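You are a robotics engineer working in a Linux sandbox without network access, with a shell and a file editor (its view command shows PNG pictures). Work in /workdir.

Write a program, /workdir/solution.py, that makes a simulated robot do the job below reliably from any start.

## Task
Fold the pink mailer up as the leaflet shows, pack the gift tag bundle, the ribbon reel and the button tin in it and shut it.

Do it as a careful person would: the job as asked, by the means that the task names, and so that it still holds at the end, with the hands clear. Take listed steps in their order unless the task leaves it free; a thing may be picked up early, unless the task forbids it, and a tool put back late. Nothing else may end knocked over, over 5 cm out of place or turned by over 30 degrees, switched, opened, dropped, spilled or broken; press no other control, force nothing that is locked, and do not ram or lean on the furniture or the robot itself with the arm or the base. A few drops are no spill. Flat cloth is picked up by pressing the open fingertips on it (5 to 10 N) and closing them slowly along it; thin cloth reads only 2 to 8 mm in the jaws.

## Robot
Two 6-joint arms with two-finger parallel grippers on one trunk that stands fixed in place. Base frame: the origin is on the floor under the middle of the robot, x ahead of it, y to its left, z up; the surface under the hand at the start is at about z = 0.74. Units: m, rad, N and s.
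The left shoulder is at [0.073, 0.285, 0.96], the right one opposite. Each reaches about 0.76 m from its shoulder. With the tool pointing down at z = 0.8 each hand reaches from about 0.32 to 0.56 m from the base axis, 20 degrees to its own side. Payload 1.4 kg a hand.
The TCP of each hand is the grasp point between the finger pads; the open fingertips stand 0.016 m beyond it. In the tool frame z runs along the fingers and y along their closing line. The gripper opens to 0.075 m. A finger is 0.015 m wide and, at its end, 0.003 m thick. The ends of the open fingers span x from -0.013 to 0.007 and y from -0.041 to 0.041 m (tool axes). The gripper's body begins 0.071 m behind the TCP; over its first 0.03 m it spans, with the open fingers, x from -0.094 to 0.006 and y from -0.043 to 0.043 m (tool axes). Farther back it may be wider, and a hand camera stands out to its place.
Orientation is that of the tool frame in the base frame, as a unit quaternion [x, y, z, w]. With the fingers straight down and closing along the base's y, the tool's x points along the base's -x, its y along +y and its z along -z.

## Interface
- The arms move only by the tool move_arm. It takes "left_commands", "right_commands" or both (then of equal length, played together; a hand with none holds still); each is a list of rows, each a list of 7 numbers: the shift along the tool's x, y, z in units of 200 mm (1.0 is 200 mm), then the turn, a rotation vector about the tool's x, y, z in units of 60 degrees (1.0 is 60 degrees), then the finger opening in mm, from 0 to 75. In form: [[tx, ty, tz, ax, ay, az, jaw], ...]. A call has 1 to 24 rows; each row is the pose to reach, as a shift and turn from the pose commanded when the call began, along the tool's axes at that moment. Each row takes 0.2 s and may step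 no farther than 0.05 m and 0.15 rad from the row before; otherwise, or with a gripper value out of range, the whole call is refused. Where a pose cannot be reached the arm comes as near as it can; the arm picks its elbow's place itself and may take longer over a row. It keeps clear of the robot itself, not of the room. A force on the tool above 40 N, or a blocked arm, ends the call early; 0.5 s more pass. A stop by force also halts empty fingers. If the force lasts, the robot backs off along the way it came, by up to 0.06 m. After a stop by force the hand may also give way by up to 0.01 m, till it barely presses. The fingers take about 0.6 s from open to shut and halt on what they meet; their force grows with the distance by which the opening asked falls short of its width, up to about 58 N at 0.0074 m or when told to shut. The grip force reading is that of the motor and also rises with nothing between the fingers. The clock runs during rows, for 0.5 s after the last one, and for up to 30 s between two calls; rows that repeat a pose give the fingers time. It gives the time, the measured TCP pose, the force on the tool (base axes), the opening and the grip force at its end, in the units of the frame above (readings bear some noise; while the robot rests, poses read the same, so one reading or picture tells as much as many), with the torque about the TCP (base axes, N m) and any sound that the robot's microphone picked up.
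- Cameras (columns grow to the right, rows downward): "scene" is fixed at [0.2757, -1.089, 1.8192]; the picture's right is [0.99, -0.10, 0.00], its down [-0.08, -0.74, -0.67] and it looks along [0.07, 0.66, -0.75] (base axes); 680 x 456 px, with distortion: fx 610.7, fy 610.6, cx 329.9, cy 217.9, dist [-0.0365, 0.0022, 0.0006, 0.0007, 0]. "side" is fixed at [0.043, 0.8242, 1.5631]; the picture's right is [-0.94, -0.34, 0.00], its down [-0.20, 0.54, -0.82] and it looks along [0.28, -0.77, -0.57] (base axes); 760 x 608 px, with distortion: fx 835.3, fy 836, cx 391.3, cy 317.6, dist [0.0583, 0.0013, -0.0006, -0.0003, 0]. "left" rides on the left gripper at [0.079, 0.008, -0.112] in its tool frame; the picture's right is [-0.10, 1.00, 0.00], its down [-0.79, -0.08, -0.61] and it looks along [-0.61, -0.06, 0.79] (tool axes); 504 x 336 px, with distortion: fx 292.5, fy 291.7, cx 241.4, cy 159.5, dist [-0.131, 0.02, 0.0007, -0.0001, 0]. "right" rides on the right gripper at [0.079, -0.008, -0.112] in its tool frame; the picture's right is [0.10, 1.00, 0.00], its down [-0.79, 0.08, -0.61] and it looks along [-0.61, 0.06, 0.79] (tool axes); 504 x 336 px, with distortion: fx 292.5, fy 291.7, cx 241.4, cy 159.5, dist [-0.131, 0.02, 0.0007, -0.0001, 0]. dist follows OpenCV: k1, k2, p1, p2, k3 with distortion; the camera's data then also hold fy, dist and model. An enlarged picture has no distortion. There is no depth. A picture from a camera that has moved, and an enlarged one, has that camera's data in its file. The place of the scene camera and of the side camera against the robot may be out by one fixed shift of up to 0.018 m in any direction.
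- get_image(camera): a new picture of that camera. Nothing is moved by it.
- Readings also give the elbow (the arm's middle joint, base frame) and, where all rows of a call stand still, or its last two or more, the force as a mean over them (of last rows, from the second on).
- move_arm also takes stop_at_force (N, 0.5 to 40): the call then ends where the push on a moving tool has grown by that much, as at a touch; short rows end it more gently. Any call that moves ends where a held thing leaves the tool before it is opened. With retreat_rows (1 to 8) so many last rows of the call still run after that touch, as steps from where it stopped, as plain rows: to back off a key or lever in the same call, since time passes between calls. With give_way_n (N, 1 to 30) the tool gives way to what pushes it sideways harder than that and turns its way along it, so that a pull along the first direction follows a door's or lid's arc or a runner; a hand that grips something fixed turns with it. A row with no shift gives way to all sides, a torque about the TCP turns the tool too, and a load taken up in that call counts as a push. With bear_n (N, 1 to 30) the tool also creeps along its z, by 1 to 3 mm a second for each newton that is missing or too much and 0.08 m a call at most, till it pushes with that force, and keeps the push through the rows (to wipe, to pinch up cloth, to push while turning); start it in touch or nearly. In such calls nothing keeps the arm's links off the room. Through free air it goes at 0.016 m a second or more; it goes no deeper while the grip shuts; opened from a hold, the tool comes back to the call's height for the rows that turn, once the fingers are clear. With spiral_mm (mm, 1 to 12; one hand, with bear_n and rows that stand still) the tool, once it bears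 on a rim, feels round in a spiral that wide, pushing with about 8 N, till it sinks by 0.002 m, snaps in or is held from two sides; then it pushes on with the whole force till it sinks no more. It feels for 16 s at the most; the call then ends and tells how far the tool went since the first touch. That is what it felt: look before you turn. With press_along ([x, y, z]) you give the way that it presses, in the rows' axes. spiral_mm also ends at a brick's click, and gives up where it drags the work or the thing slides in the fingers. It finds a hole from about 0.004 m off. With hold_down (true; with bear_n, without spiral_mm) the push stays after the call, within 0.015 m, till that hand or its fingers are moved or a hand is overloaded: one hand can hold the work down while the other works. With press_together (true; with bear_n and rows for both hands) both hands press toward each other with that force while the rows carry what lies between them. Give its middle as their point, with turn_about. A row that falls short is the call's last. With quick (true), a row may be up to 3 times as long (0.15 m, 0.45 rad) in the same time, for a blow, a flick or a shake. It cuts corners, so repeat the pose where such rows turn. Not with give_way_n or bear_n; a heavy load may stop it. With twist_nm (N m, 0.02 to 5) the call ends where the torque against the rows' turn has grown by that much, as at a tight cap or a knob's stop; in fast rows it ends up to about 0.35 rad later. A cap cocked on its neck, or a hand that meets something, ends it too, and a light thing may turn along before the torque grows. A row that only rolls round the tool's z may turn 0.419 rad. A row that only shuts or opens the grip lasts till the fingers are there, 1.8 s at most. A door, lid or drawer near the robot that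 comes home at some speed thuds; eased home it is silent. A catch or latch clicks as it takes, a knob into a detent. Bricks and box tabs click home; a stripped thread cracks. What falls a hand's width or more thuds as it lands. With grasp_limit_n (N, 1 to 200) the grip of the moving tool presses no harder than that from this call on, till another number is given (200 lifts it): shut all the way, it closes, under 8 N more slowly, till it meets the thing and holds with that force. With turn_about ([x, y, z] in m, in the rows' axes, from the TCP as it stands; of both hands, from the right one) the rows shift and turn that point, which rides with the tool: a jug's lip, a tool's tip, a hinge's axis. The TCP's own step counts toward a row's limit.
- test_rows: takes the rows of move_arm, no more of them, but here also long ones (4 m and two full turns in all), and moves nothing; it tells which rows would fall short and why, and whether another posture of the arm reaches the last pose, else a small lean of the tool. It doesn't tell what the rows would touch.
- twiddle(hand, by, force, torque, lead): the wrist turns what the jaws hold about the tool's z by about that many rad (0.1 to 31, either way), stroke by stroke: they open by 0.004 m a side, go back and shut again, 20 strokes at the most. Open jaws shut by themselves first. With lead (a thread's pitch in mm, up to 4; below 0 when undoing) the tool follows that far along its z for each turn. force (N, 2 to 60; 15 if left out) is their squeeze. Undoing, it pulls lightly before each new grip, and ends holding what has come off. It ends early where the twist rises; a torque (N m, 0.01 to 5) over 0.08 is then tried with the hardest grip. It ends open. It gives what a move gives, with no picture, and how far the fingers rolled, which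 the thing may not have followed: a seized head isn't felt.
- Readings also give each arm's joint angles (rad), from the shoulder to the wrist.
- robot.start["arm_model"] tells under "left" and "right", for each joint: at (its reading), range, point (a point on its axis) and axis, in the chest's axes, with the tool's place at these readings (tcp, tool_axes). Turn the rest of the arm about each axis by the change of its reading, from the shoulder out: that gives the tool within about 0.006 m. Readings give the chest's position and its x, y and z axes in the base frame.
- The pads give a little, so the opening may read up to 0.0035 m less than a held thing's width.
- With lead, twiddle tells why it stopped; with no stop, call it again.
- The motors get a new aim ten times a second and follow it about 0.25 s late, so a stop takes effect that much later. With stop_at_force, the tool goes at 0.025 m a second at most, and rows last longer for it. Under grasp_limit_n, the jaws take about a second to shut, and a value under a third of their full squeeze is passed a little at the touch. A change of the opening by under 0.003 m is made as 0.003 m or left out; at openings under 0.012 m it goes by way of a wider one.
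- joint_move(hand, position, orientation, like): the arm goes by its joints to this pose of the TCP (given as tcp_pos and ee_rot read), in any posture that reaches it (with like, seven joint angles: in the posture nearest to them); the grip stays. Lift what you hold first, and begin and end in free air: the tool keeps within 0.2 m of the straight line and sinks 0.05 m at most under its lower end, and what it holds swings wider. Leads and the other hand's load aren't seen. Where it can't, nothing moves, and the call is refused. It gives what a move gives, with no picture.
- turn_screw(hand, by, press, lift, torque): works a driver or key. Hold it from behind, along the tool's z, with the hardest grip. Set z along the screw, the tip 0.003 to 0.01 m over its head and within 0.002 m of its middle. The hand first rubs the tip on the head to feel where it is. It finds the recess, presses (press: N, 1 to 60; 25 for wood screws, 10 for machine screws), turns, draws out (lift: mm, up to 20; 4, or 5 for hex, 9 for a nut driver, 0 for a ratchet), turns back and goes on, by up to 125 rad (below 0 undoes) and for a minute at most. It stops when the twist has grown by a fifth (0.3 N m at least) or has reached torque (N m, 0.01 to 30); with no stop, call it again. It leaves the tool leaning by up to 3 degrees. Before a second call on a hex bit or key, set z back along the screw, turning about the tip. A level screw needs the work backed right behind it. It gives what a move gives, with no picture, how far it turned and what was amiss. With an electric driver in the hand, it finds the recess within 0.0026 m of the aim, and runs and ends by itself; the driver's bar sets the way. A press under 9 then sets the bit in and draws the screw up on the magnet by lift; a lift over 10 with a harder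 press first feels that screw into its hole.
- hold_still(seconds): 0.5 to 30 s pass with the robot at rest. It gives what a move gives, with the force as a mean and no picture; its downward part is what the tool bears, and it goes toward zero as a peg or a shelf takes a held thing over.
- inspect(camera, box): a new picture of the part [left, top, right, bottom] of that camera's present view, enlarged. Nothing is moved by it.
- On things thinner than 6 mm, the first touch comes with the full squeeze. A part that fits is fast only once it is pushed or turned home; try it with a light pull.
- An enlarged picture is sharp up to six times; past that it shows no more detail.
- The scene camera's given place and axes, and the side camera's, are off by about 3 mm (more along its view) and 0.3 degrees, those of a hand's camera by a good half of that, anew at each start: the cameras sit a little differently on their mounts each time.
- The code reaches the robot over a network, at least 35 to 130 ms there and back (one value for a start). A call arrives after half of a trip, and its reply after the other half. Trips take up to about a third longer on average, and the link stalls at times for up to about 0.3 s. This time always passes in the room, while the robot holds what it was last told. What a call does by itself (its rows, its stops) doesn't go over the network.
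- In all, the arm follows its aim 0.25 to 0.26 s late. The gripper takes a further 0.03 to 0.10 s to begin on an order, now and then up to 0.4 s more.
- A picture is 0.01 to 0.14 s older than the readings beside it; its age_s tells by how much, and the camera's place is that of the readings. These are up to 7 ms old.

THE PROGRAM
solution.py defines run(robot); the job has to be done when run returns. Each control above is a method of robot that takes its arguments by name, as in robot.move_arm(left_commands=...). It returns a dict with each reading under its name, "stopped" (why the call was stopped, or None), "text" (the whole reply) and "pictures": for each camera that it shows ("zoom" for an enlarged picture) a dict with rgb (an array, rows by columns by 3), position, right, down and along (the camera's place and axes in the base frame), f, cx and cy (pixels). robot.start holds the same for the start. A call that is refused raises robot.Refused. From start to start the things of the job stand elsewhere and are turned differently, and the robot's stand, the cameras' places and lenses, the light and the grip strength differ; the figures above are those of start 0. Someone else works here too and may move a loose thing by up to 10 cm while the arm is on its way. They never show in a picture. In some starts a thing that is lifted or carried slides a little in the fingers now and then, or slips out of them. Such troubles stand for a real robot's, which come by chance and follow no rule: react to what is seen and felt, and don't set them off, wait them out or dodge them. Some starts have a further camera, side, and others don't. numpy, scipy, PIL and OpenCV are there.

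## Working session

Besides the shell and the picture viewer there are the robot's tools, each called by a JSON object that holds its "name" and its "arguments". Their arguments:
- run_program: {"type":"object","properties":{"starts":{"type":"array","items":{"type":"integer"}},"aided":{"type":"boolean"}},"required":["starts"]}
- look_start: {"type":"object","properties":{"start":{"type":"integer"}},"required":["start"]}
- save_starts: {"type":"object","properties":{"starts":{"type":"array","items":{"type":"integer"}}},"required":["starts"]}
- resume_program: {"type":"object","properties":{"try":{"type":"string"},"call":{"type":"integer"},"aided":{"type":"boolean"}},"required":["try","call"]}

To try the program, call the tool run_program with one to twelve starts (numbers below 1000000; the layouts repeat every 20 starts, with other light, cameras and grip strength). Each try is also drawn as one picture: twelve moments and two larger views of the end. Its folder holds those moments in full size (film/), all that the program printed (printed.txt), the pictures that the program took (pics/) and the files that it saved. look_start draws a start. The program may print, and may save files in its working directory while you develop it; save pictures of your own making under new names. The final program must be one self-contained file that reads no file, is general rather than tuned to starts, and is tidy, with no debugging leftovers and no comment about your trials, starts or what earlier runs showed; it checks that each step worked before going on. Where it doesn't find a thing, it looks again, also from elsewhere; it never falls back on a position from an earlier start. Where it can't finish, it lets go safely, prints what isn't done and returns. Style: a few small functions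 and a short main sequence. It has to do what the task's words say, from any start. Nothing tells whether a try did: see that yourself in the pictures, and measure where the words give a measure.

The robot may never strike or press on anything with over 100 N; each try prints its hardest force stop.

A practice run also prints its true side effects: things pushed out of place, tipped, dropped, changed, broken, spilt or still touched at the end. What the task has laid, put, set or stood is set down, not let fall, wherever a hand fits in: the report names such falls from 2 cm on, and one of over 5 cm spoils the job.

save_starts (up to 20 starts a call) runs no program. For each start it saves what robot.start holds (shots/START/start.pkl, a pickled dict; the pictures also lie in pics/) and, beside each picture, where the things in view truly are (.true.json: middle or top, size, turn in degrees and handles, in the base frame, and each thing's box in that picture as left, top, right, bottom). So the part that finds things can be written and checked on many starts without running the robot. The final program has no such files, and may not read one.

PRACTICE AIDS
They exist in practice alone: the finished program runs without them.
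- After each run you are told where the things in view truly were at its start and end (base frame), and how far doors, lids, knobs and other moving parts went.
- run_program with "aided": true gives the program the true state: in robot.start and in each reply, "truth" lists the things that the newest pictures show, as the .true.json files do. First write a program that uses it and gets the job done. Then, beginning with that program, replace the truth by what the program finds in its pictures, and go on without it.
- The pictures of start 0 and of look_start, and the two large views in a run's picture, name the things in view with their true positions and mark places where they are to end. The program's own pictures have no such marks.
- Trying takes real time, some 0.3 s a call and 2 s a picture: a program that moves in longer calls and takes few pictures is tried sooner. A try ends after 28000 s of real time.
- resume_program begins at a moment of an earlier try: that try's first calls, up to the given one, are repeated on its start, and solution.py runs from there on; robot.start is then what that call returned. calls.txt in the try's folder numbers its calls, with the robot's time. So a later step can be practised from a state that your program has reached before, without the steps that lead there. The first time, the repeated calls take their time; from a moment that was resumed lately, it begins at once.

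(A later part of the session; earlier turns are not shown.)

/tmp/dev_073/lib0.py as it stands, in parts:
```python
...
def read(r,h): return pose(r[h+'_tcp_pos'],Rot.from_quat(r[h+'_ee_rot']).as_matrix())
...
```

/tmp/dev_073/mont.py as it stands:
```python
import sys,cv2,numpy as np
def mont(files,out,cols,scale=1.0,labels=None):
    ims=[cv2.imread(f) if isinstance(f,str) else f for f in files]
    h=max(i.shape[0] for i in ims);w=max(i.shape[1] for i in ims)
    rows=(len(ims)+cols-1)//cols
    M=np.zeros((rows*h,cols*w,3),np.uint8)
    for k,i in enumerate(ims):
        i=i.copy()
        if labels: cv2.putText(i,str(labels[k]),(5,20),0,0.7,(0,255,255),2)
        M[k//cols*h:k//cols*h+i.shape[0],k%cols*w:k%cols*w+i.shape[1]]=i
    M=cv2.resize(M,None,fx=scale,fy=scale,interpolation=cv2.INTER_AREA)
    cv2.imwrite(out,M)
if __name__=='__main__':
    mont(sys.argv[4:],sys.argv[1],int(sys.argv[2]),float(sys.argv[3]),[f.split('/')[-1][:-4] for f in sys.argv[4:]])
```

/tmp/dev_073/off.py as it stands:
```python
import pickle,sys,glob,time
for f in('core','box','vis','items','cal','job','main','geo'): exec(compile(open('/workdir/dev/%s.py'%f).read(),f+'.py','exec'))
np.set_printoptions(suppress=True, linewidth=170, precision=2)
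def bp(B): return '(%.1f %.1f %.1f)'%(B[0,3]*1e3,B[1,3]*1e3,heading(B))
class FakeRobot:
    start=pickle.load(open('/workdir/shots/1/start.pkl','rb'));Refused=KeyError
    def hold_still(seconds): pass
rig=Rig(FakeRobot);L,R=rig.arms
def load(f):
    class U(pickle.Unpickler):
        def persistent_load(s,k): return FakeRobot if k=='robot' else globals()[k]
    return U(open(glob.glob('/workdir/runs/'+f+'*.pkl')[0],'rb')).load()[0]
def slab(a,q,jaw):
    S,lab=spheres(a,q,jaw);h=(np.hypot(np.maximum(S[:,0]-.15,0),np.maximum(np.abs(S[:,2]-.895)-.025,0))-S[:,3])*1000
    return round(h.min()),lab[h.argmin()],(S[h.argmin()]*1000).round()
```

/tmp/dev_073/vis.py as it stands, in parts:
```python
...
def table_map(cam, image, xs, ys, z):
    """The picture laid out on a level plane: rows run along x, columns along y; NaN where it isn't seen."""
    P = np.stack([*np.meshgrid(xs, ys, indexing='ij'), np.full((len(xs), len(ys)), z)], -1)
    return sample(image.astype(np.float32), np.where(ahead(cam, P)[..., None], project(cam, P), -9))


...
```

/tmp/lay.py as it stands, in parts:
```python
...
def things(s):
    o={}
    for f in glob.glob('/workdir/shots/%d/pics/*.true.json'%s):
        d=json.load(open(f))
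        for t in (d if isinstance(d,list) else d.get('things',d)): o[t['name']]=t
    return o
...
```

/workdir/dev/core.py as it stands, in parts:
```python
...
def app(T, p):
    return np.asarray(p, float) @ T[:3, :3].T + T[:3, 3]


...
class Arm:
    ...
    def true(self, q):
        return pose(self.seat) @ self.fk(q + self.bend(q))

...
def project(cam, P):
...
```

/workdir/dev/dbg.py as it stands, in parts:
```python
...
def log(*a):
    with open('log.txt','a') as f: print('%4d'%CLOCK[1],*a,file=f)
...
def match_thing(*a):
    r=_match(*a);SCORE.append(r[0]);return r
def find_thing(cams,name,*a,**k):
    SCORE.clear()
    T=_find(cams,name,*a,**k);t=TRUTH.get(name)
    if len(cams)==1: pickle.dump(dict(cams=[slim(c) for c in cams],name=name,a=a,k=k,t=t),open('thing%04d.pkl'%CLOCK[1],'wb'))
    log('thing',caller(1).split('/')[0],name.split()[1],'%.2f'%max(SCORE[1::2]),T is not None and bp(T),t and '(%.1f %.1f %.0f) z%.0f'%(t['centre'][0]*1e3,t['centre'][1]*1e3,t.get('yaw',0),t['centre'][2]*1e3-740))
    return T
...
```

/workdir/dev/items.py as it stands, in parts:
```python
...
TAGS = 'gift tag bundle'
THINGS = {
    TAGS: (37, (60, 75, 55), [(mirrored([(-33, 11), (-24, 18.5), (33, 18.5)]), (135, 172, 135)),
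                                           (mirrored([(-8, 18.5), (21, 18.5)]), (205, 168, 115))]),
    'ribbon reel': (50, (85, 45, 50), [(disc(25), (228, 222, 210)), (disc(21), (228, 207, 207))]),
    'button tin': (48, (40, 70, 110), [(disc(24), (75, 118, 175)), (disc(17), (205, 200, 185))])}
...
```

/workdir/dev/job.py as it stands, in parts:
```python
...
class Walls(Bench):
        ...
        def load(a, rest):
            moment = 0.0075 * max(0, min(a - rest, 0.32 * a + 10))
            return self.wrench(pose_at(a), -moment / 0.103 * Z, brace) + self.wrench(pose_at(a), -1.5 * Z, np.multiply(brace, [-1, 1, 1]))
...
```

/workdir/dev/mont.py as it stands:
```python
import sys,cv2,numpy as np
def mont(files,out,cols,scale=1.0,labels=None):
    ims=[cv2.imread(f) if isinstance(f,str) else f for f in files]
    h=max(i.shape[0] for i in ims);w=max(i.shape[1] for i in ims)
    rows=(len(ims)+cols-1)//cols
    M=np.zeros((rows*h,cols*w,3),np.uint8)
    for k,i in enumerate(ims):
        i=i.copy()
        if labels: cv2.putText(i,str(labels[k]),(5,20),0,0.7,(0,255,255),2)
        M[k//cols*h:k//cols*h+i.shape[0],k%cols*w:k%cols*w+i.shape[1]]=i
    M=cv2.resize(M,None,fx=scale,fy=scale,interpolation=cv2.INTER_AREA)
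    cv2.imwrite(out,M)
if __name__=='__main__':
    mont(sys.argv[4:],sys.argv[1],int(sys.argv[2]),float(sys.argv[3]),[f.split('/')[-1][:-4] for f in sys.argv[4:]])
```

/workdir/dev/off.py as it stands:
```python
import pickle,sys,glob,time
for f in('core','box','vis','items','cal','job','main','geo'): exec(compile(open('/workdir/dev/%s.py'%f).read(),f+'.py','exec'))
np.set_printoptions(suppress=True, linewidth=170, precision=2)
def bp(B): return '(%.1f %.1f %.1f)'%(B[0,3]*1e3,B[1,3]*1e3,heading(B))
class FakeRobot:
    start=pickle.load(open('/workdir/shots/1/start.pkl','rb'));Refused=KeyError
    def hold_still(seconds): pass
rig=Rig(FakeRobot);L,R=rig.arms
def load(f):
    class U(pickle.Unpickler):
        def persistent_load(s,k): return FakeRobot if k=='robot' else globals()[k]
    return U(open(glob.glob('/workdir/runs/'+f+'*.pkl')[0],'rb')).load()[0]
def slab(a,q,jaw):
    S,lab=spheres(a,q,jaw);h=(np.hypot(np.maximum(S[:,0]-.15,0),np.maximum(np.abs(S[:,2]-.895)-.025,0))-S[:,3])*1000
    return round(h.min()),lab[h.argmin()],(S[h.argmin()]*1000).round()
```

```bash
cd /workdir; for s in 40 45 46 49 53 55 57; do grep -h 'in_tray\|FAILED' runs/074_start$s/log.txt | cut -c1-110; done; python3 - <<'E'
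import pickle,glob,cv2,numpy as np,re
ims=[]
for s in (40,45,46,49,53,55):
    n=[int(l.split()[0]) for l in open('runs/074_start%d/log.txt'%s) if 'in_tray reel' in l][0]
    d=pickle.load(open('runs/074_start%d/thing%04d.pkl'%(s,n),'rb'))
    ims.append(cv2.imdecode(d['cams'][0]['jpg'],1)[...,::-1])
cv2.imwrite('/tmp/m.png',np.vstack([np.hstack(ims[:3]),np.hstack(ims[3:])]))
E
```

```text
 410 thing in_tray tag 0.71 (424.4 -8.7 141.0) (427.0 -8.0 142) z11
 439 thing in_tray reel 0.40 False (437.0 35.0 -174) z11
 468 FAILED the ribbon reel is not in sight @ pack/stow/find t=607 real=1335 wR=1 tR=90 flap=-0 oR=90 iR=90 li
 488 thing in_tray tag 0.74 (416.7 -0.5 138.0) (415.0 1.0 138) z11
 515 thing in_tray reel 0.30 False (437.0 36.0 -44) z11
 544 FAILED the ribbon reel is not in sight @ pack/stow/find t=672 real=1431 wR=1 tR=94 flap=5 oR=90 iR=85 lid
 412 thing in_tray tag 0.69 (406.1 8.3 141.0) (404.0 2.0 140) z11
 438 thing in_tray reel 0.27 False (431.0 35.0 112) z11
 467 FAILED the ribbon reel is not in sight @ pack/stow/find t=551 real=1297 wR=1 tR=81 flap=1 oR=90 iR=98 feL
 522 thing in_tray tag 0.65 (432.0 -4.0 -42.0) (444.0 -4.0 -40) z11
 549 thing in_tray reel 0.38 False (463.0 36.0 30) z11
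 654 FAILED the ribbon reel does not get into the mailer @ pack t=786 real=1533 flap=-0 front=90 tL=81 wL=-6 l
 405 thing in_tray tag 0.68 (416.7 -2.6 -39.0) (412.0 -3.0 -40) z11
 432 thing in_tray reel 0.46 False (438.0 38.0 17) z11
 461 FAILED the ribbon reel is not in sight @ pack/stow/find t=570 real=1179 wR=1 tR=94 flap=-0 oR=90 iR=86 li
 549 thing in_tray tag 0.66 (418.6 -6.9 141.0) (435.0 -4.0 140) z11
 575 thing in_tray reel 0.36 False (448.0 35.0 139) z11
 656 FAILED the ribbon reel does not get into the mailer @ pack t=810 real=1561 wR=1 beR=89 flap=-0 lid=0 tR=9
 366 thing in_tray tag 0.68 (422.8 0.6 -39.0) (419.0 1.0 -40) z11
 392 thing in_tray reel 0.51 False (446.0 44.0 17) z11
 421 FAILED the ribbon reel is not in sight @ pack/stow/find t=543 real=1168 wR=1 tR=81 flap=0 beR=89 oR=90 iR
```

View /tmp/m.png

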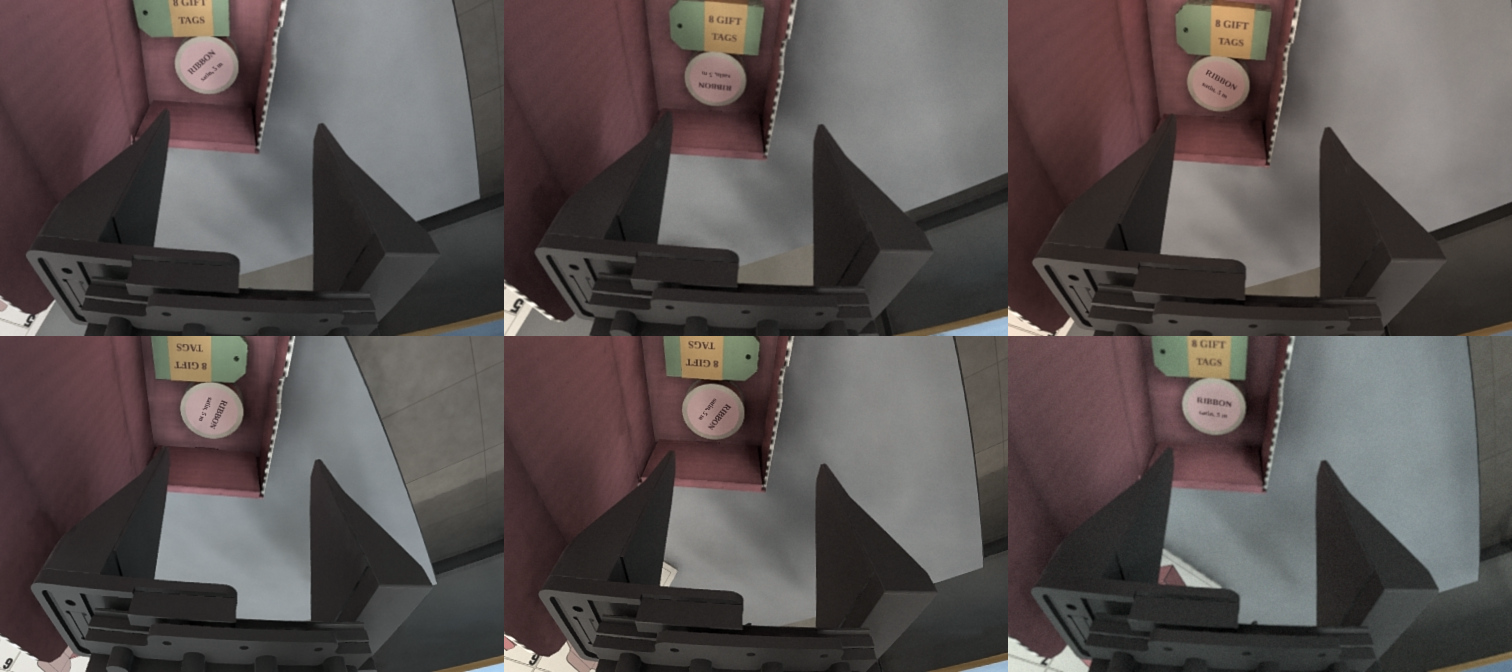

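```bash
cd /workdir; cat > /tmp/t1.py <<'E'
exec(open('/workdir/dev/off.py').read())
import re
ims=[];D=[]
for f in sorted(glob.glob('/workdir/runs/07[34]_start*/thing*.pkl')):
    d=pickle.load(open(f,'rb'));c=d['cams'][0];c['rgb']=cv2.imdecode(c['jpg'],1);d['f']=f[14:];D.append(d)
print(len(D))
for d in D:
    if 'reel' not in d['name'] or not d['t']: continue
    c=d['cams'][0];t=d['t']['centre']
    xs,ys=(x+np.arange(-.05,.05,.001) for x in t[:2])
    v=np.nan_to_num(table_map(c,c['rgb'],xs,ys,t[2]+.008)).astype(np.uint8);ims.append(cv2.resize(v,None,fx=1.5,fy=1.5))
while len(ims)%8: ims.append(0*ims[0])
cv2.imwrite('/tmp/m.png',np.vstack([np.hstack(ims[i:i+8]) for i in range(0,len(ims),8)])[...,::-1])
pickle.dump(D,open('/tmp/things.pkl','wb'))
E
python3 /tmp/t1.py
```

```text
100
```

View /tmp/m.png

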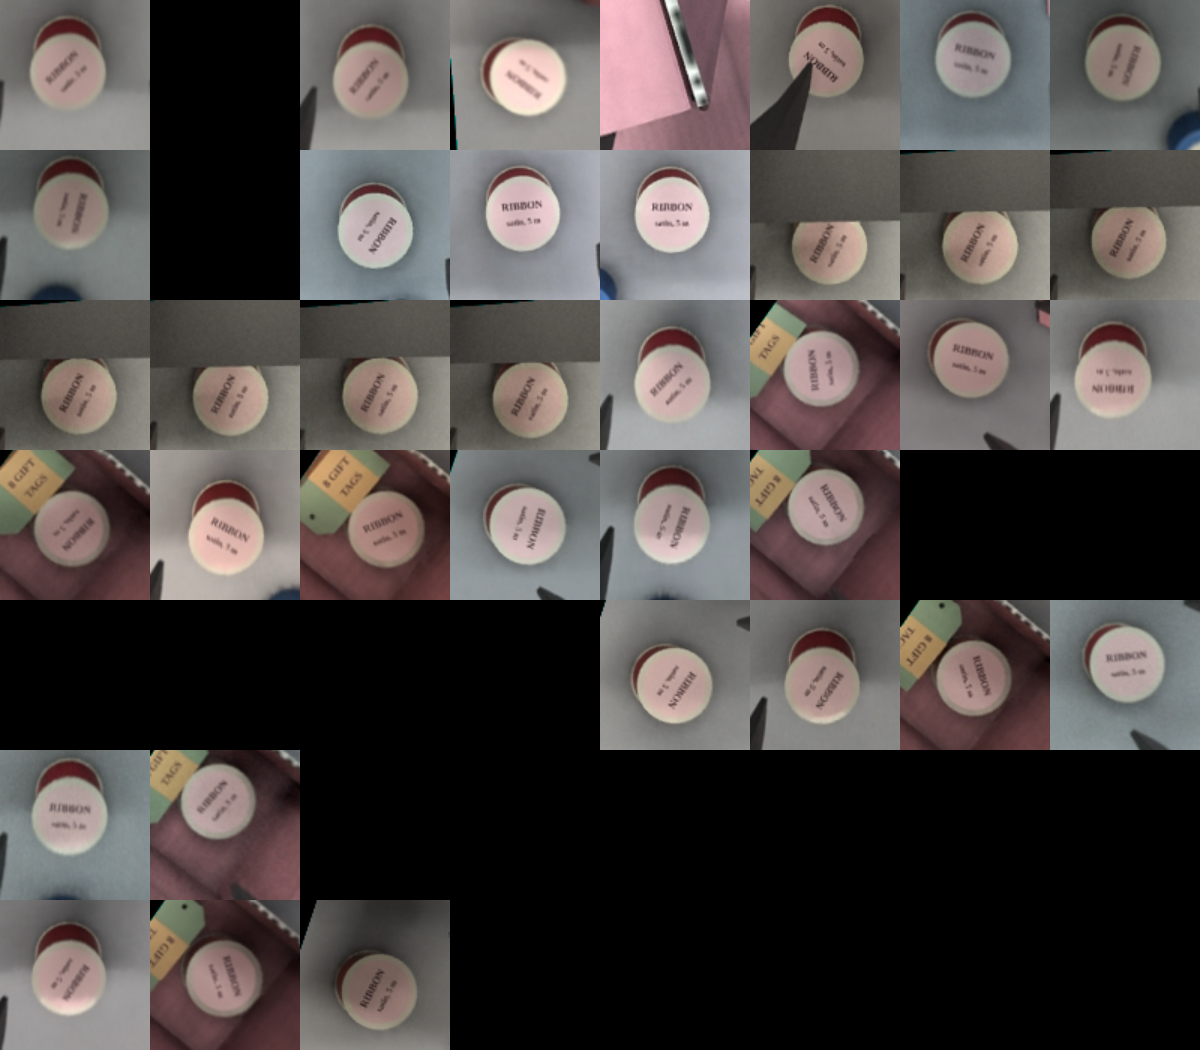

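```bash
cd /workdir; grep -h 'thing' runs/074_start49/log.txt | tail -16 | cut -c1-110;grep -h 'thing' runs/074_start55/log.txt | tail -14 | cut -c1-110; cat > /tmp/t2.py <<'E'
exec(open('/workdir/dev/off.py').read())
D=pickle.load(open('/tmp/things.pkl','rb'))
T=[d for d in D if d['k'].get('ground')]
for ground in ((200,140,152),(150,90,98),(135,78,88),(120,75,82)):
  for name in THINGS:
    out=[]
    for d in T:
        c=d['cams'][0]
        if 'tag' in name and 'reel' in d['name'] or name==d['name'] or 1:
            centre=np.array(d['a'][0])
            _,x,y,turn=match_thing(c,name,centre,(.06,.06),.003,range(0,360,15),ground)
            v=match_thing(c,name,np.array([x,y,centre[2]]),(.008,.008),.001,range(turn-12,turn+13,3),ground)[0]
            out.append('%s%.2f'%(d['name'].split()[1][0],v))
    print(ground,name.split()[1],' '.join(out))
E
python3 /tmp/t2.py
```

```text
 601 thing sight reel 0.39 False (463.0 36.0 30) z11
 606 thing find reel 0.60 False (463.0 36.0 30) z11
 606 thing find tin 0.90 (495.0 -332.0 0.0) (505.0 -333.0 -155) z8
 611 thing find reel 0.57 False (463.0 36.0 30) z11
 616 thing find reel 0.72 (733.0 -288.0 0.0) (463.0 36.0 30) z11
 618 thing sight reel 0.38 False (463.0 36.0 30) z11
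 623 thing find reel 0.64 False (463.0 36.0 30) z11
 623 thing find tin 0.90 (495.0 -332.0 0.0) (505.0 -333.0 -155) z8
 628 thing find reel 0.57 False (463.0 36.0 30) z11
 633 thing find reel 0.72 (732.0 -291.0 0.0) (463.0 36.0 30) z11
 635 thing sight reel 0.40 False (463.0 36.0 30) z11
 640 thing find reel 0.61 False (463.0 36.0 30) z11
 640 thing find tin 0.90 (495.0 -332.0 0.0) (505.0 -333.0 -155) z8
 645 thing find reel 0.58 False (463.0 36.0 30) z11
 650 thing find reel 0.73 (736.0 -285.0 0.0) (463.0 36.0 30) z11
 652 thing sight reel 0.37 False (463.0 36.0 30) z11
 612 thing find reel 0.71 (570.0 -447.0 0.0) (448.0 35.0 139) z11
 614 thing sight reel 0.17 False (448.0 35.0 139) z11
 620 thing find reel 0.66 False (448.0 35.0 139) z11
 620 thing find tin 0.90 (456.0 -335.0 0.0) (469.0 -330.0 138) z8
 625 thing find reel 0.71 (570.0 -447.0 0.0) (448.0 35.0 139) z11
 627 thing sight reel 0.17 False (448.0 35.0 139) z11
 633 thing find reel 0.69 False (448.0 35.0 139) z11
 633 thing find tin 0.90 (455.0 -334.0 0.0) (469.0 -330.0 138) z8
 638 thing find reel 0.71 (570.0 -448.0 0.0) (448.0 35.0 139) z11
 640 thing sight reel 0.15 False (448.0 35.0 139) z11
 646 thing find reel 0.67 False (448.0 35.0 139) z11
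 646 thing find tin 0.90 (456.0 -334.0 0.0) (469.0 -330.0 138) z8
 651 thing find reel 0.71 (569.0 -448.0 0.0) (448.0 35.0 139) z11
 653 thing sight reel 0.17 False (448.0 35.0 139) z11
(200, 140, 152) tag t0.66 r0.30 r0.29 t0.66 t0.61 r0.21 t0.71 r0.53 t0.73 r0.66 t0.68 r0.67 t0.65 r0.59 t0.68 r0.56 t0.65 r0.54 t0.68 r0.55
(200, 140, 152) reel t0.39 r0.17 r0.35 t0.43 t0.42 r0.46 t0.25 r0.40 t0.28 r0.30 t0.25 r0.27 t0.35 r0.38 t0.30 r0.46 t0.28 r0.36 t0.33 r0.51
(200, 140, 152) tin t0.18 r0.21 r0.19 t0.21 t0.27 r0.21 t0.28 r0.29 t0.26 r0.26 t0.24 r0.15 t0.19 r0.17 t0.25 r0.26 t0.19 r0.20 t0.26 r0.26
(150, 90, 98) tag t0.71 r0.39 r0.32 t0.67 t0.55 r0.33 t0.78 r0.56 t0.82 r0.73 t0.79 r0.75 t0.73 r0.65 t0.77 r0.63 t0.74 r0.59 t0.76 r0.64
(150, 90, 98) reel t0.44 r0.41 r0.47 t0.46 t0.47 r0.52 t0.37 r0.55 t0.41 r0.44 t0.40 r0.42 t0.46 r0.53 t0.45 r0.57 t0.38 r0.51 t0.46 r0.62
(150, 90, 98) tin t0.19 r0.19 r0.25 t0.25 t0.31 r0.26 t0.33 r0.34 t0.31 r0.24 t0.29 r0.22 t0.26 r0.27 t0.30 r0.28 t0.24 r0.26 t0.31 r0.29
(135, 78, 88) tag t0.72 r0.41 r0.33 t0.66 t0.55 r0.34 t0.79 r0.57 t0.84 r0.74 t0.80 r0.76 t0.74 r0.66 t0.78 r0.64 t0.76 r0.60 t0.77 r0.64
(135, 78, 88) reel t0.45 r0.44 r0.48 t0.46 t0.47 r0.53 t0.39 r0.57 t0.43 r0.46 t0.41 r0.44 t0.48 r0.55 t0.47 r0.59 t0.42 r0.53 t0.48 r0.64
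(135, 78, 88) tin t0.21 r0.21 r0.26 t0.25 t0.31 r0.27 t0.33 r0.34 t0.31 r0.27 t0.24 r0.25 t0.28 r0.30 t0.30 r0.31 t0.27 r0.29 t0.29 r0.32
(120, 75, 82) tag t0.74 r0.43 r0.32 t0.67 t0.59 r0.33 t0.82 r0.59 t0.86 r0.77 t0.84 r0.78 t0.77 r0.70 t0.82 r0.68 t0.80 r0.63 t0.81 r0.70
(120, 75, 82) reel t0.45 r0.44 r0.51 t0.44 t0.49 r0.55 t0.38 r0.59 t0.40 r0.49 t0.40 r0.47 t0.47 r0.58 t0.46 r0.62 t0.45 r0.56 t0.46 r0.67
(120, 75, 82) tin t0.20 r0.21 r0.25 t0.25 t0.29 r0.27 t0.28 r0.36 t0.29 r0.29 t0.26 r0.27 t0.28 r0.32 t0.28 r0.33 t0.28 r0.31 t0.29 r0.34
```

```bash
cd /workdir; cat runs/07[234]_start*/log.txt | grep 'thing find' | python3 -c "
import sys,re,collections
G=collections.defaultdict(list);B=collections.defaultdict(list)
for l in sys.stdin:
    w=l.split();n=w[3]
    try: s=float(w[4])
    except: continue
    m=re.findall(r'\(([-\d.]+) ([-\d.]+)',l)
    if len(m)==2:
        d=((float(m[0][0])-float(m[1][0]))**2+(float(m[0][1])-float(m[1][1]))**2)**.5
        (G if d<25 else B)[n].append(s)
for n in G: print(n,len(G[n]),sorted(G[n])[:25],'bad',sorted(set(B[n])))
"; grep -v '~fold_side\|snap' runs/074_start42/log.txt | cut -c1-170 | tail -32;  grep -v '~fold_side\|snap' runs/074_start47/log.txt | cut -c1-170 | head -32; cut -c1-250 runs/074_start58/log.txt | tail -8
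```

```text
tag 78 [0.85, 0.85, 0.86, 0.87, 0.87, 0.87, 0.87, 0.87, 0.87, 0.88, 0.88, 0.88, 0.88, 0.88, 0.88, 0.88, 0.88, 0.88, 0.88, 0.88, 0.88, 0.88, 0.89, 0.89, 0.89] bad []
reel 91 [0.76, 0.76, 0.76, 0.76, 0.76, 0.76, 0.76, 0.78, 0.78, 0.79, 0.83, 0.83, 0.83, 0.83, 0.83, 0.83, 0.83, 0.83, 0.84, 0.84, 0.84, 0.84, 0.84, 0.84, 0.84] bad [0.71, 0.72, 0.73, 0.76]
tin 110 [0.84, 0.84, 0.84, 0.84, 0.84, 0.87, 0.88, 0.88, 0.88, 0.88, 0.88, 0.88, 0.88, 0.88, 0.88, 0.88, 0.88, 0.88, 0.88, 0.88, 0.88, 0.88, 0.89, 0.89, 0.89] bad []
  33 ~shove:1339 R (121 -258 118) e(5 2 0) F(-1 -1 -3) w0.0
  38 thing find tag 0.87 (266.0 240.0 84.0) (275.0 243.0 82) z8
  38 thing find reel 0.86 (441.0 -326.0 0.0) (449.0 -323.0 76) z8
  38 thing find tin 0.90 (330.0 -347.0 0.0) (340.0 -343.0 172) z8
  39 ~shove:1330 L (-55 324 79) e(-8 6 -1) F(1 -1 3) w60.0
  40 thing sight tag 0.87 (266.0 242.0 81.0) (275.0 243.0 82) z8
  41 ~shove:1333 L (-35 318 37) e(2 0 1) F(0 -2 2) w0.0
  42 ~shove:1335 L (-39 318 18) e(-1 1 2) F(-1 -1 6) w0.0
  43 ~shove:1336 L (-39 318 17) e(-2 0 1) F(1 -1 14) w0.0
  44 ~shove:1338 L (73 402 16) e(3 0 0) F(-6 -2 6) w0.0
  45 ~shove:1339 L (78 401 118) e(5 -1 2) F(-1 -1 -3) w0.0
  50 thing find tag 0.89 (371.0 332.0 84.0) (385.0 328.0 82) z8
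  50 thing find reel 0.86 (441.0 -326.0 0.0) (449.0 -323.0 76) z8
  50 thing find tin 0.90 (330.0 -347.0 0.0) (340.0 -343.0 172) z8
  55 look drag/look (313.2 -74.0 1.9) err(-0.4 0.0 -0.0)
  65 look drag/look (312.5 -8.6 -1.0) moved(-3.8 -2.6 0.2) err(-0.3 0.5 0.1)
  83 survey 2 [0.4 0.5 0.9 0.5 1.4 0.9 1.1 0.9 0.9 0.6 0.8 0.7 1.2 1.1 1.1 1.3 0.8 0.6] [([-0.2, -0.1, -0.0, 1.5, 0.1, 0.4], [-4.0, -1.0, -1.0]), ([-0.3, -0.0, -0.4, 3.4,
  86 align (312.1 -9.3 -1.0) true (322.0 -6.0 -1.0) {'scene': [-2.0, 2.0, -6.0], 'side': [-0.0, -6.0, -4.0]}
  86 CK ck1_86 fold the front and back walls t=96
  91 look drag/look (311.9 -8.9 -1.1) err(-0.2 0.3 -0.0)
 101 look drag/look (305.5 -2.8 -10.2) moved(-3.3 -3.9 1.3) err(-0.6 0.4 -0.1)
 107 look flip_front/look (305.4 -1.8 -10.2) err(-0.9 1.3 -0.2)
 122 look flip_front/look (301.7 -3.3 -9.4) err(-0.5 0.9 -0.4) front=11/12
 127 look drag/look (302.1 -3.7 -9.4) err(-0.1 0.5 -0.4)
 137 look drag/look (305.8 0.5 -0.8) moved(0.4 2.8 -2.4) err(-0.2 0.7 0.2)
 141 HEARD fold_walls/raise_base right hand out of reach, approached as far as the arm can row 7 (row 7: the arm would meet the robot's body; short by 0.009 m and 0.017 r
 152 look fold_walls/look (305.5 0.4 -0.7) err(-0.6 0.7 0.3) base=0/0 back=0/?
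 156 HEARD fold_walls/raise_base right hand out of reach, approached as far as the arm can row 7 (row 7: the arm would meet the robot's body; short by 0.008 m and 0.017 r
 167 look fold_walls/look (304.9 0.7 -0.6) err(-0.1 -0.0 -0.6) base=0/0 back=0/?
 171 HEARD fold_walls/raise_base right hand out of reach, approached as far as the arm can row 7 (row 7: the arm would meet the robot's body; short by 0.006 m and 0.017 r
 182 look fold_walls/look (304.8 0.7 -0.6) err(-0.3 -0.1 -0.5) base=0/0 back=0/?
 184 FAILED the back crease does not give @ fold_walls t=193 real=417 iR=-0 iL=0 tR=0 tL=0 oR=0 oL=0 feR=0 feL=0 beR=0 beL=0 wR=0 base=0
  14 survey 1 [0.6 0.5 0.1 0.5] [([0.0, -0.2, -0.1, -3.3, 0.1, 0.3], [-12.0, 4.0, 2.0]), ([-0.2, -0.4, -0.1, 1.4, -2.4, -0.4], [10.0, -3.0, 1.0])]
  17 align (441.9 -227.8 -8.2) true (439.0 -230.0 -9.0) {'scene': [-8.0, 10.0, -6.0], 'side': [3.0, 8.0, -9.0]}
  26 thing find tag 0.87 (649.0 18.0 -174.0) (649.0 13.0 -175) z8
  26 thing find reel 0.85 (343.0 -422.0 0.0) (337.0 -422.0 146) z8
  26 thing find tin 0.92 (472.0 -517.0 0.0) (465.0 -520.0 70) z8
  27 ~shove:1330 L (120 293 46) e(-8 6 -13) F(1 -0 2) w60.0
  28 thing sight tag 0.79 (641.0 22.0 180.0) (649.0 13.0 -175) z8
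  29 ~shove:1333 L (161 279 33) e(-1 3 -3) F(-11 3 3) w0.0
  30 ~shove:1334 L (161 275 36) e(-0 -0 0) F(-3 1 -4) w0.0
  31 ~shove:1335 L (161 276 19) e(-0 0 3) F(-12 4 3) w0.0
  32 ~shove:1336 L (162 277 16) e(0 1 -0) F(-8 3 11) w0.0
  33 ~shove:1338 L (-60 553 1) e(-18 -4 -15) F(7 -0 1) w0.0
  34 ~shove:1339 L (-56 553 101) e(4 0 1) F(0 -0 -4) w0.0
  39 thing find tag 0.65 False (644.0 36.0 -168) z18
  39 thing find reel 0.85 (343.0 -422.0 0.0) (337.0 -422.0 146) z8
  39 thing find tin 0.92 (472.0 -517.0 0.0) (465.0 -520.0 70) z8
  44 thing find tag 0.65 False (644.0 36.0 -168) z18
  49 thing find tag 0.65 False (644.0 36.0 -168) z18
  54 thing find tag 0.65 False (644.0 36.0 -168) z18
  59 thing find tag 0.65 False (644.0 36.0 -168) z18
  62 FAILED the gift tag bundle is not in sight @ lay_out/make_room/find t=60 real=145 feR=-0 front=0 oR=-0 tR=-0 iR=-0 beR=0 feL=-0 back=-0 oL=-0 wR=0 beL=0 tL=0 base=0
  32 ~shove:1338 R (-20 -367 17) e(-11 12 1) F(-7 7 15) w0.0
  33 ~shove:1339 R (-15 -369 116) e(6 -2 -1) F(1 1 -4) w0.0
  38 thing find tag 0.90 (358.0 300.0 141.0) (354.0 294.0 140) z8
  38 thing find reel 0.86 (372.0 -322.0 0.0) (360.0 -324.0 152) z8
  38 thing find tin 0.88 (260.0 -355.0 0.0) (258.0 -353.0 28) z8
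  43 look drag/look (280.6 35.8 16.8) err(-1.1 1.1 -0.1)
  47 STOP lay/drag stopped in row 4 (left hand): the force on the tool passed its limit at 40 N (the readings are from after the stop); the commanded pose is now the measured one
  49 FAILED a move was cut short @ lay_out/lay/drag/move/play t=45 real=114 oL=-0 oR=-0 tL=1 tR=0 beL=0 beR=0 iL=-0 iR=-0 feL=0 feR=0 back=-0 base=0
```

```bash
cd /workdir; python3 - <<'E'
import json,glob
for s in range(20):
    d={}
    for f in glob.glob('shots/%d/pics/*.true.json'%s):
        j=json.load(open(f)); j=j if isinstance(j,list) else j.get('things',j)
        for t in j: d[t['name']]=t
    print(s,' | '.join('%s %.0f %.0f %.0f'%(n.split()[1],d[n]['centre'][0]*1e3,d[n]['centre'][1]*1e3,d[n].get('yaw',0)) for n in ('pink mailer','gift tag bundle','ribbon reel','button tin') if n in d), [n for n in d if 'mailer' not in n and n not in('gift tag bundle','ribbon reel','button tin')])
E
python3 - <<'E'
import glob,re
for f in sorted(glob.glob('/workdir/runs/07[234]_start*/log.txt')):
    L=open(f).read().split('\n')
    for i,l in enumerate(L):
        if 'thing sight' in l and 'False' not in l:
            n=l.split()[3]
            nxt=[x for x in L[i+1:] if 'thing' in x]
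            if nxt and 'thing find' in nxt[0]:
                m=[x for x in nxt if 'find '+n in x]
                if m and int(m[0].split()[0])-int(l.split()[0])<16: print(f[14:25],n,' '.join(l.split()[5:]),'->',' '.join(m[0].split()[5:]))
E
```

```text
0 mailer 334 -105 -94 | tag 321 162 -96 | reel 456 -371 135 | tin 429 -527 -59 ['cage door']
1 mailer 405 -36 -103 | tag 417 226 -166 | reel 456 -340 -132 | tin 591 -317 127 []
2 mailer 323 -71 -88 | tag 275 243 82 | reel 437 -261 76 | tin 340 -343 172 []
3 mailer 390 101 -89 | tag 385 432 170 | reel 351 -343 -16 | tin 357 -256 14 []
4 mailer 348 -109 -94 | tag 567 125 178 | reel 420 -372 -167 | tin 452 -490 101 []
5 mailer 342 -164 -57 | tag 496 128 -170 | reel 336 -568 -93 | tin 550 -472 -31 []
6 mailer 325 -115 -77 | tag 388 77 170 | reel 343 -409 61 | tin 423 -360 21 []
7 mailer 439 -230 -99 | tag 649 13 -175 | reel 337 -422 146 | tin 465 -520 70 []
8 mailer 397 -25 -80 | tag 633 280 -7 | reel 592 -249 -82 | tin 410 -328 -14 ['cage door', 'cage side', 'slotted stand']
9 mailer 492 74 -134 | tag 577 423 -75 | reel 420 -248 -19 | tin 509 -257 -154 []
10 mailer 298 -41 -98 | tag 481 214 -106 | reel 518 -230 39 | tin 461 -326 74 []
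11 mailer 339 -37 -82 | tag 522 272 -171 | reel 521 -421 140 | tin 308 -310 10 []
12 mailer 432 24 -67 | tag 373 300 -13 | reel 617 -293 -128 | tin 396 -285 -16 []
13 mailer 382 0 -118 | tag 508 306 60 | reel 377 -276 -35 | tin 462 -257 83 []
14 mailer 426 -118 -80 | tag 508 200 -51 | reel 472 -445 38 | tin 360 -365 -28 []
15 mailer 335 102 -80 | tag 433 305 99 | reel 457 -144 95 | tin 476 -279 139 ['cage door', 'cage side']
16 mailer 388 -94 -91 | tag 528 182 -65 | reel 420 -431 16 | tin 571 -375 -22 []
17 mailer 398 20 -106 | tag 631 214 74 | reel 407 -301 -34 | tin 663 -326 83 []
18 mailer 274 33 -74 | tag 354 294 140 | reel 241 -234 152 | tin 258 -353 28 []
19 mailer 366 72 -89 | tag 468 291 164 | reel 290 -251 -34 | tin 565 -272 -165 []
073_start20 tag (321.0 164.0 -96.0) (321.0 162.0 -96) z8 -> (326.0 331.0 -96.0) (331.0 325.0 -95) z8
073_start21 tag (405.0 230.0 -165.0) (417.0 226.0 -166) z8 -> (402.0 320.0 -165.0) (419.0 315.0 -166) z8
073_start22 reel (427.0 -263.0 0.0) (437.0 -261.0 76) z8 -> (435.0 -315.0 0.0) (445.0 -313.0 77) z8
073_start24 tag (569.0 125.0 180.0) (567.0 125.0 178) z8 -> (519.0 327.0 177.0) (519.0 324.0 179) z8
073_start26 tag (389.0 81.0 171.0) (388.0 77.0 170) z8 -> (379.0 326.0 168.0) (385.0 320.0 171) z8
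073_start27 tag (643.0 14.0 -177.0) (649.0 14.0 -175) z8 -> (652.0 16.0 -174.0) (649.0 14.0 -175) z8
073_start27 tag (646.0 14.0 -177.0) (649.0 14.0 -175) z8 -> (652.0 17.0 -174.0) (649.0 14.0 -175) z8
073_start27 tag (641.0 15.0 180.0) (649.0 14.0 -175) z8 -> (652.0 17.0 -174.0) (649.0 15.0 -175) z8
073_start27 tag (642.0 16.0 -177.0) (649.0 15.0 -175) z8 -> (652.0 17.0 -174.0) (649.0 15.0 -175) z8
073_start27 tag (643.0 17.0 -177.0) (649.0 15.0 -175) z8 -> (652.0 17.0 -174.0) (649.0 15.0 -175) z8
073_start27 tag (644.0 15.0 -177.0) (649.0 15.0 -175) z8 -> (652.0 18.0 -174.0) (649.0 16.0 -175) z8
073_start29 tin (499.0 -254.0 0.0) (507.0 -248.0 -154) z8 -> (480.0 -191.0 0.0) (489.0 -191.0 -154) z8
073_start29 reel (412.0 -250.0 0.0) (420.0 -248.0 -19) z8 -> (406.0 -314.0 0.0) (416.0 -313.0 -14) z8
073_start29 tin (481.0 -193.0 0.0) (489.0 -191.0 -154) z8 -> (499.0 -325.0 0.0) (510.0 -323.0 -154) z8
073_start29 tag (592.0 405.0 -81.0) (577.0 423.0 -75) z8 -> (571.0 422.0 -75.0) (577.0 423.0 -75) z8
073_start29 tag (584.0 454.0 138.0) (569.0 422.0 -77) z8 -> (563.0 420.0 -78.0) (569.0 422.0 -77) z8
073_start33 reel (381.0 -276.0 0.0) (377.0 -276.0 -35) z8 -> (382.0 -323.0 0.0) (378.0 -320.0 -33) z8
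073_start33 tin (465.0 -257.0 0.0) (462.0 -257.0 83) z8 -> (486.0 -327.0 0.0) (484.0 -327.0 84) z8
073_start35 tin (468.0 -281.0 0.0) (476.0 -279.0 139) z8 -> (458.0 -325.0 0.0) (473.0 -320.0 139) z8
073_start35 reel (450.0 -146.0 0.0) (457.0 -144.0 95) z8 -> (394.0 -260.0 0.0) (404.0 -258.0 89) z8
073_start35 reel (397.0 -260.0 0.0) (404.0 -258.0 89) z8 -> (361.0 -317.0 0.0) (372.0 -315.0 89) z8
074_start40 tag (323.0 162.0 -96.0) (321.0 162.0 -96) z8 -> (358.0 328.0 -96.0) (365.0 321.0 -97) z8
074_start42 reel (427.0 -264.0 0.0) (437.0 -261.0 76) z8 -> (441.0 -326.0 0.0) (449.0 -323.0 76) z8
074_start42 tag (266.0 242.0 81.0) (275.0 243.0 82) z8 -> (371.0 332.0 84.0) (385.0 328.0 82) z8
074_start45 tag (500.0 127.0 -171.0) (496.0 128.0 -170) z8 -> (479.0 330.0 -168.0) (477.0 329.0 -169) z8
074_start46 tag (389.0 84.0 171.0) (388.0 77.0 170) z8 -> (378.0 336.0 174.0) (384.0 328.0 172) z8
074_start47 tag (641.0 22.0 180.0) (649.0 13.0 -175) z8 -> False (644.0 36.0 -168) z18
074_start49 tin (508.0 -257.0 0.0) (509.0 -257.0 -154) z8 -> (494.0 -333.0 0.0) (505.0 -333.0 -155) z8
074_start49 reel (420.0 -246.0 0.0) (420.0 -248.0 -19) z8 -> (401.0 -327.0 0.0) (412.0 -328.0 -20) z8
074_start49 tag (570.0 428.0 -75.0) (577.0 423.0 -75) z8 -> (477.0 258.0 -78.0) (485.0 258.0 -76) z8
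074_start53 reel (384.0 -276.0 0.0) (377.0 -276.0 -35) z8 -> (382.0 -325.0 0.0) (377.0 -325.0 -34) z8
074_start53 tin (468.0 -257.0 0.0) (462.0 -257.0 83) z8 -> (491.0 -335.0 0.0) (488.0 -332.0 83) z8
074_start55 tin (469.0 -279.0 0.0) (476.0 -279.0 139) z8 -> (452.0 -334.0 0.0) (469.0 -330.0 138) z8
074_start55 reel (450.0 -143.0 0.0) (457.0 -144.0 95) z8 -> (359.0 -327.0 0.0) (370.0 -326.0 85) z8
074_start57 tag (632.0 211.0 75.0) (631.0 214.0 74) z8 -> (468.0 332.0 75.0) (473.0 332.0 75) z8
074_start58 reel (252.0 -231.0 0.0) (241.0 -234.0 152) z8 -> (372.0 -322.0 0.0) (360.0 -324.0 152) z8
```

```bash
cd /workdir; cat > /tmp/t3.py <<'E'
exec(open('/workdir/dev/off.py').read())
D=pickle.load(open('/tmp/things.pkl','rb'))
ims=[]
for d in D:
    if any(k in d['f'] for k in ('start47/thing0028','start57/thing002','start27/thing002')):
        c=d['cams'][0];T=find_thing([c],d['name'],*d['a'],**d['k']);im=c['rgb'].copy()
        print(d['f'],bp(T),np.array(c['position']),c['along'])
        for z in (0,.016):
            P=app(T,np.c_[np.array(THINGS[TAGS][2][0][0])/1000,[z]*6]);cv2.polylines(im,[np.int32(project(c,P)*16)],True,(255,0,0),1,shift=4)
        ims.append(im)
cv2.imwrite('/tmp/m.png',np.hstack(ims)[...,::-1])
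E
python3 /tmp/t3.py; ls runs/074_start47 runs/074_start47/film runs/074_start58/film
```

```text
073_start27/thing0028.pkl (643.0 14.0 -177.0) [0.47 0.08 0.81] [ 0.97 -0.24 -0.03]
074_start47/thing0028.pkl (641.0 22.0 180.0) [0.5  0.15 0.82] [ 0.63 -0.76 -0.15]
074_start57/thing0028.pkl (632.0 211.0 75.0) [0.5  0.3  0.89] [ 0.61 -0.63 -0.48]
runs/074_start47:
calls.txt
film
film.png
log.txt
pics
printed.txt
solution.py
thing0028.pkl

runs/074_start47/film:
00_0s.png
01_3s.png
02_18s.png
03_19s.png
04_20s.png
05_26s.png
06_40s.png
07_44s.png
08_48s.png
09_52s.png
10_60s.png
11_60s.png

runs/074_start58/film:
00_0s.png
01_2s.png
02_8s.png
03_17s.png
04_17s.png
05_19s.png
06_24s.png
07_30s.png
08_35s.png
09_40s.png
10_45s.png
11_45s.png
```

View /tmp/m.png

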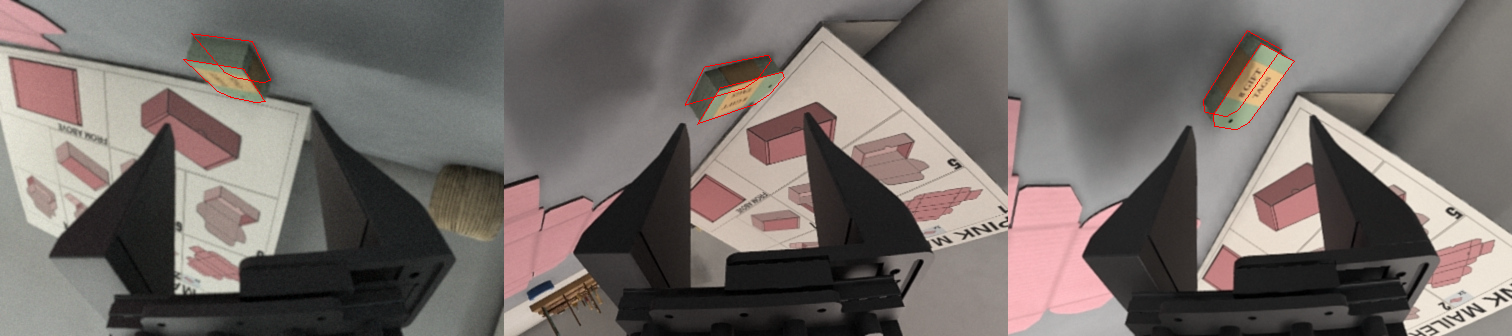

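```bash
cd /workdir; sed -n 42,50p runs/074_start58/calls.txt | cut -c1-400; head -12 runs/074_start58/log.txt | cut -c1-220; cat runs/074_start58/printed.txt; python3 dev/mont.py /tmp/m.png 2 1 runs/074_start58/film/09_40s.png runs/074_start58/film/10_45s.png
```

```text
42 40.1 s get_image
43 40.2 s get_image
44 41.3 s move_arm
45 42.6 s move_arm
46 43.4 s move_arm
47 44.7 s move_arm
48 44.8 s get_image
49 44.9 s get_image
  14 survey 1 [0.5 0.3 0.5 0.4 0.5 0.6] [([-0.5, -0.3, -0.1, -1.4, 0.3, -1.7], [1.0, -0.0, 2.0]), ([-0.5, -0.3, 0.2, -3.0, -1.8, -2.6], [-1.0, 0.0, 4.0])]
  17 align (282.0 35.1 16.9) true (274.0 33.0 16.0) {'scene': [3.0, -6.0, -6.0], 'side': [0.0, 0.0, 0.0]}
  26 thing find tag 0.90 (356.0 301.0 141.0) (354.0 294.0 140) z8
  26 thing find reel 0.84 (252.0 -233.0 0.0) (241.0 -234.0 152) z8
  26 thing find tin 0.88 (260.0 -355.0 0.0) (258.0 -353.0 28) z8
  27 ~shove:1330 R (-127 -248 79) e(-11 0 -1) F(1 -1 4) w60.1
  28 thing sight reel 0.67 (252.0 -231.0 0.0) (241.0 -234.0 152) z8
  29 ~shove:1333 R (-105 -245 35) e(0 1 -1) F(-0 -1 5) w0.0
  30 ~shove:1335 R (-108 -245 20) e(-2 1 4) F(-2 1 14) w0.0
  31 ~shove:1336 R (-108 -245 19) e(-2 1 3) F(-2 2 21) w0.0
  32 ~shove:1338 R (-20 -367 17) e(-11 12 1) F(-7 7 15) w0.0
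  33 ~shove:1339 R (-15 -369 116) e(6 -2 -1) F(1 1 -4) w0.0
FAILED a move was cut short @ lay_out/lay/drag/move/play
```

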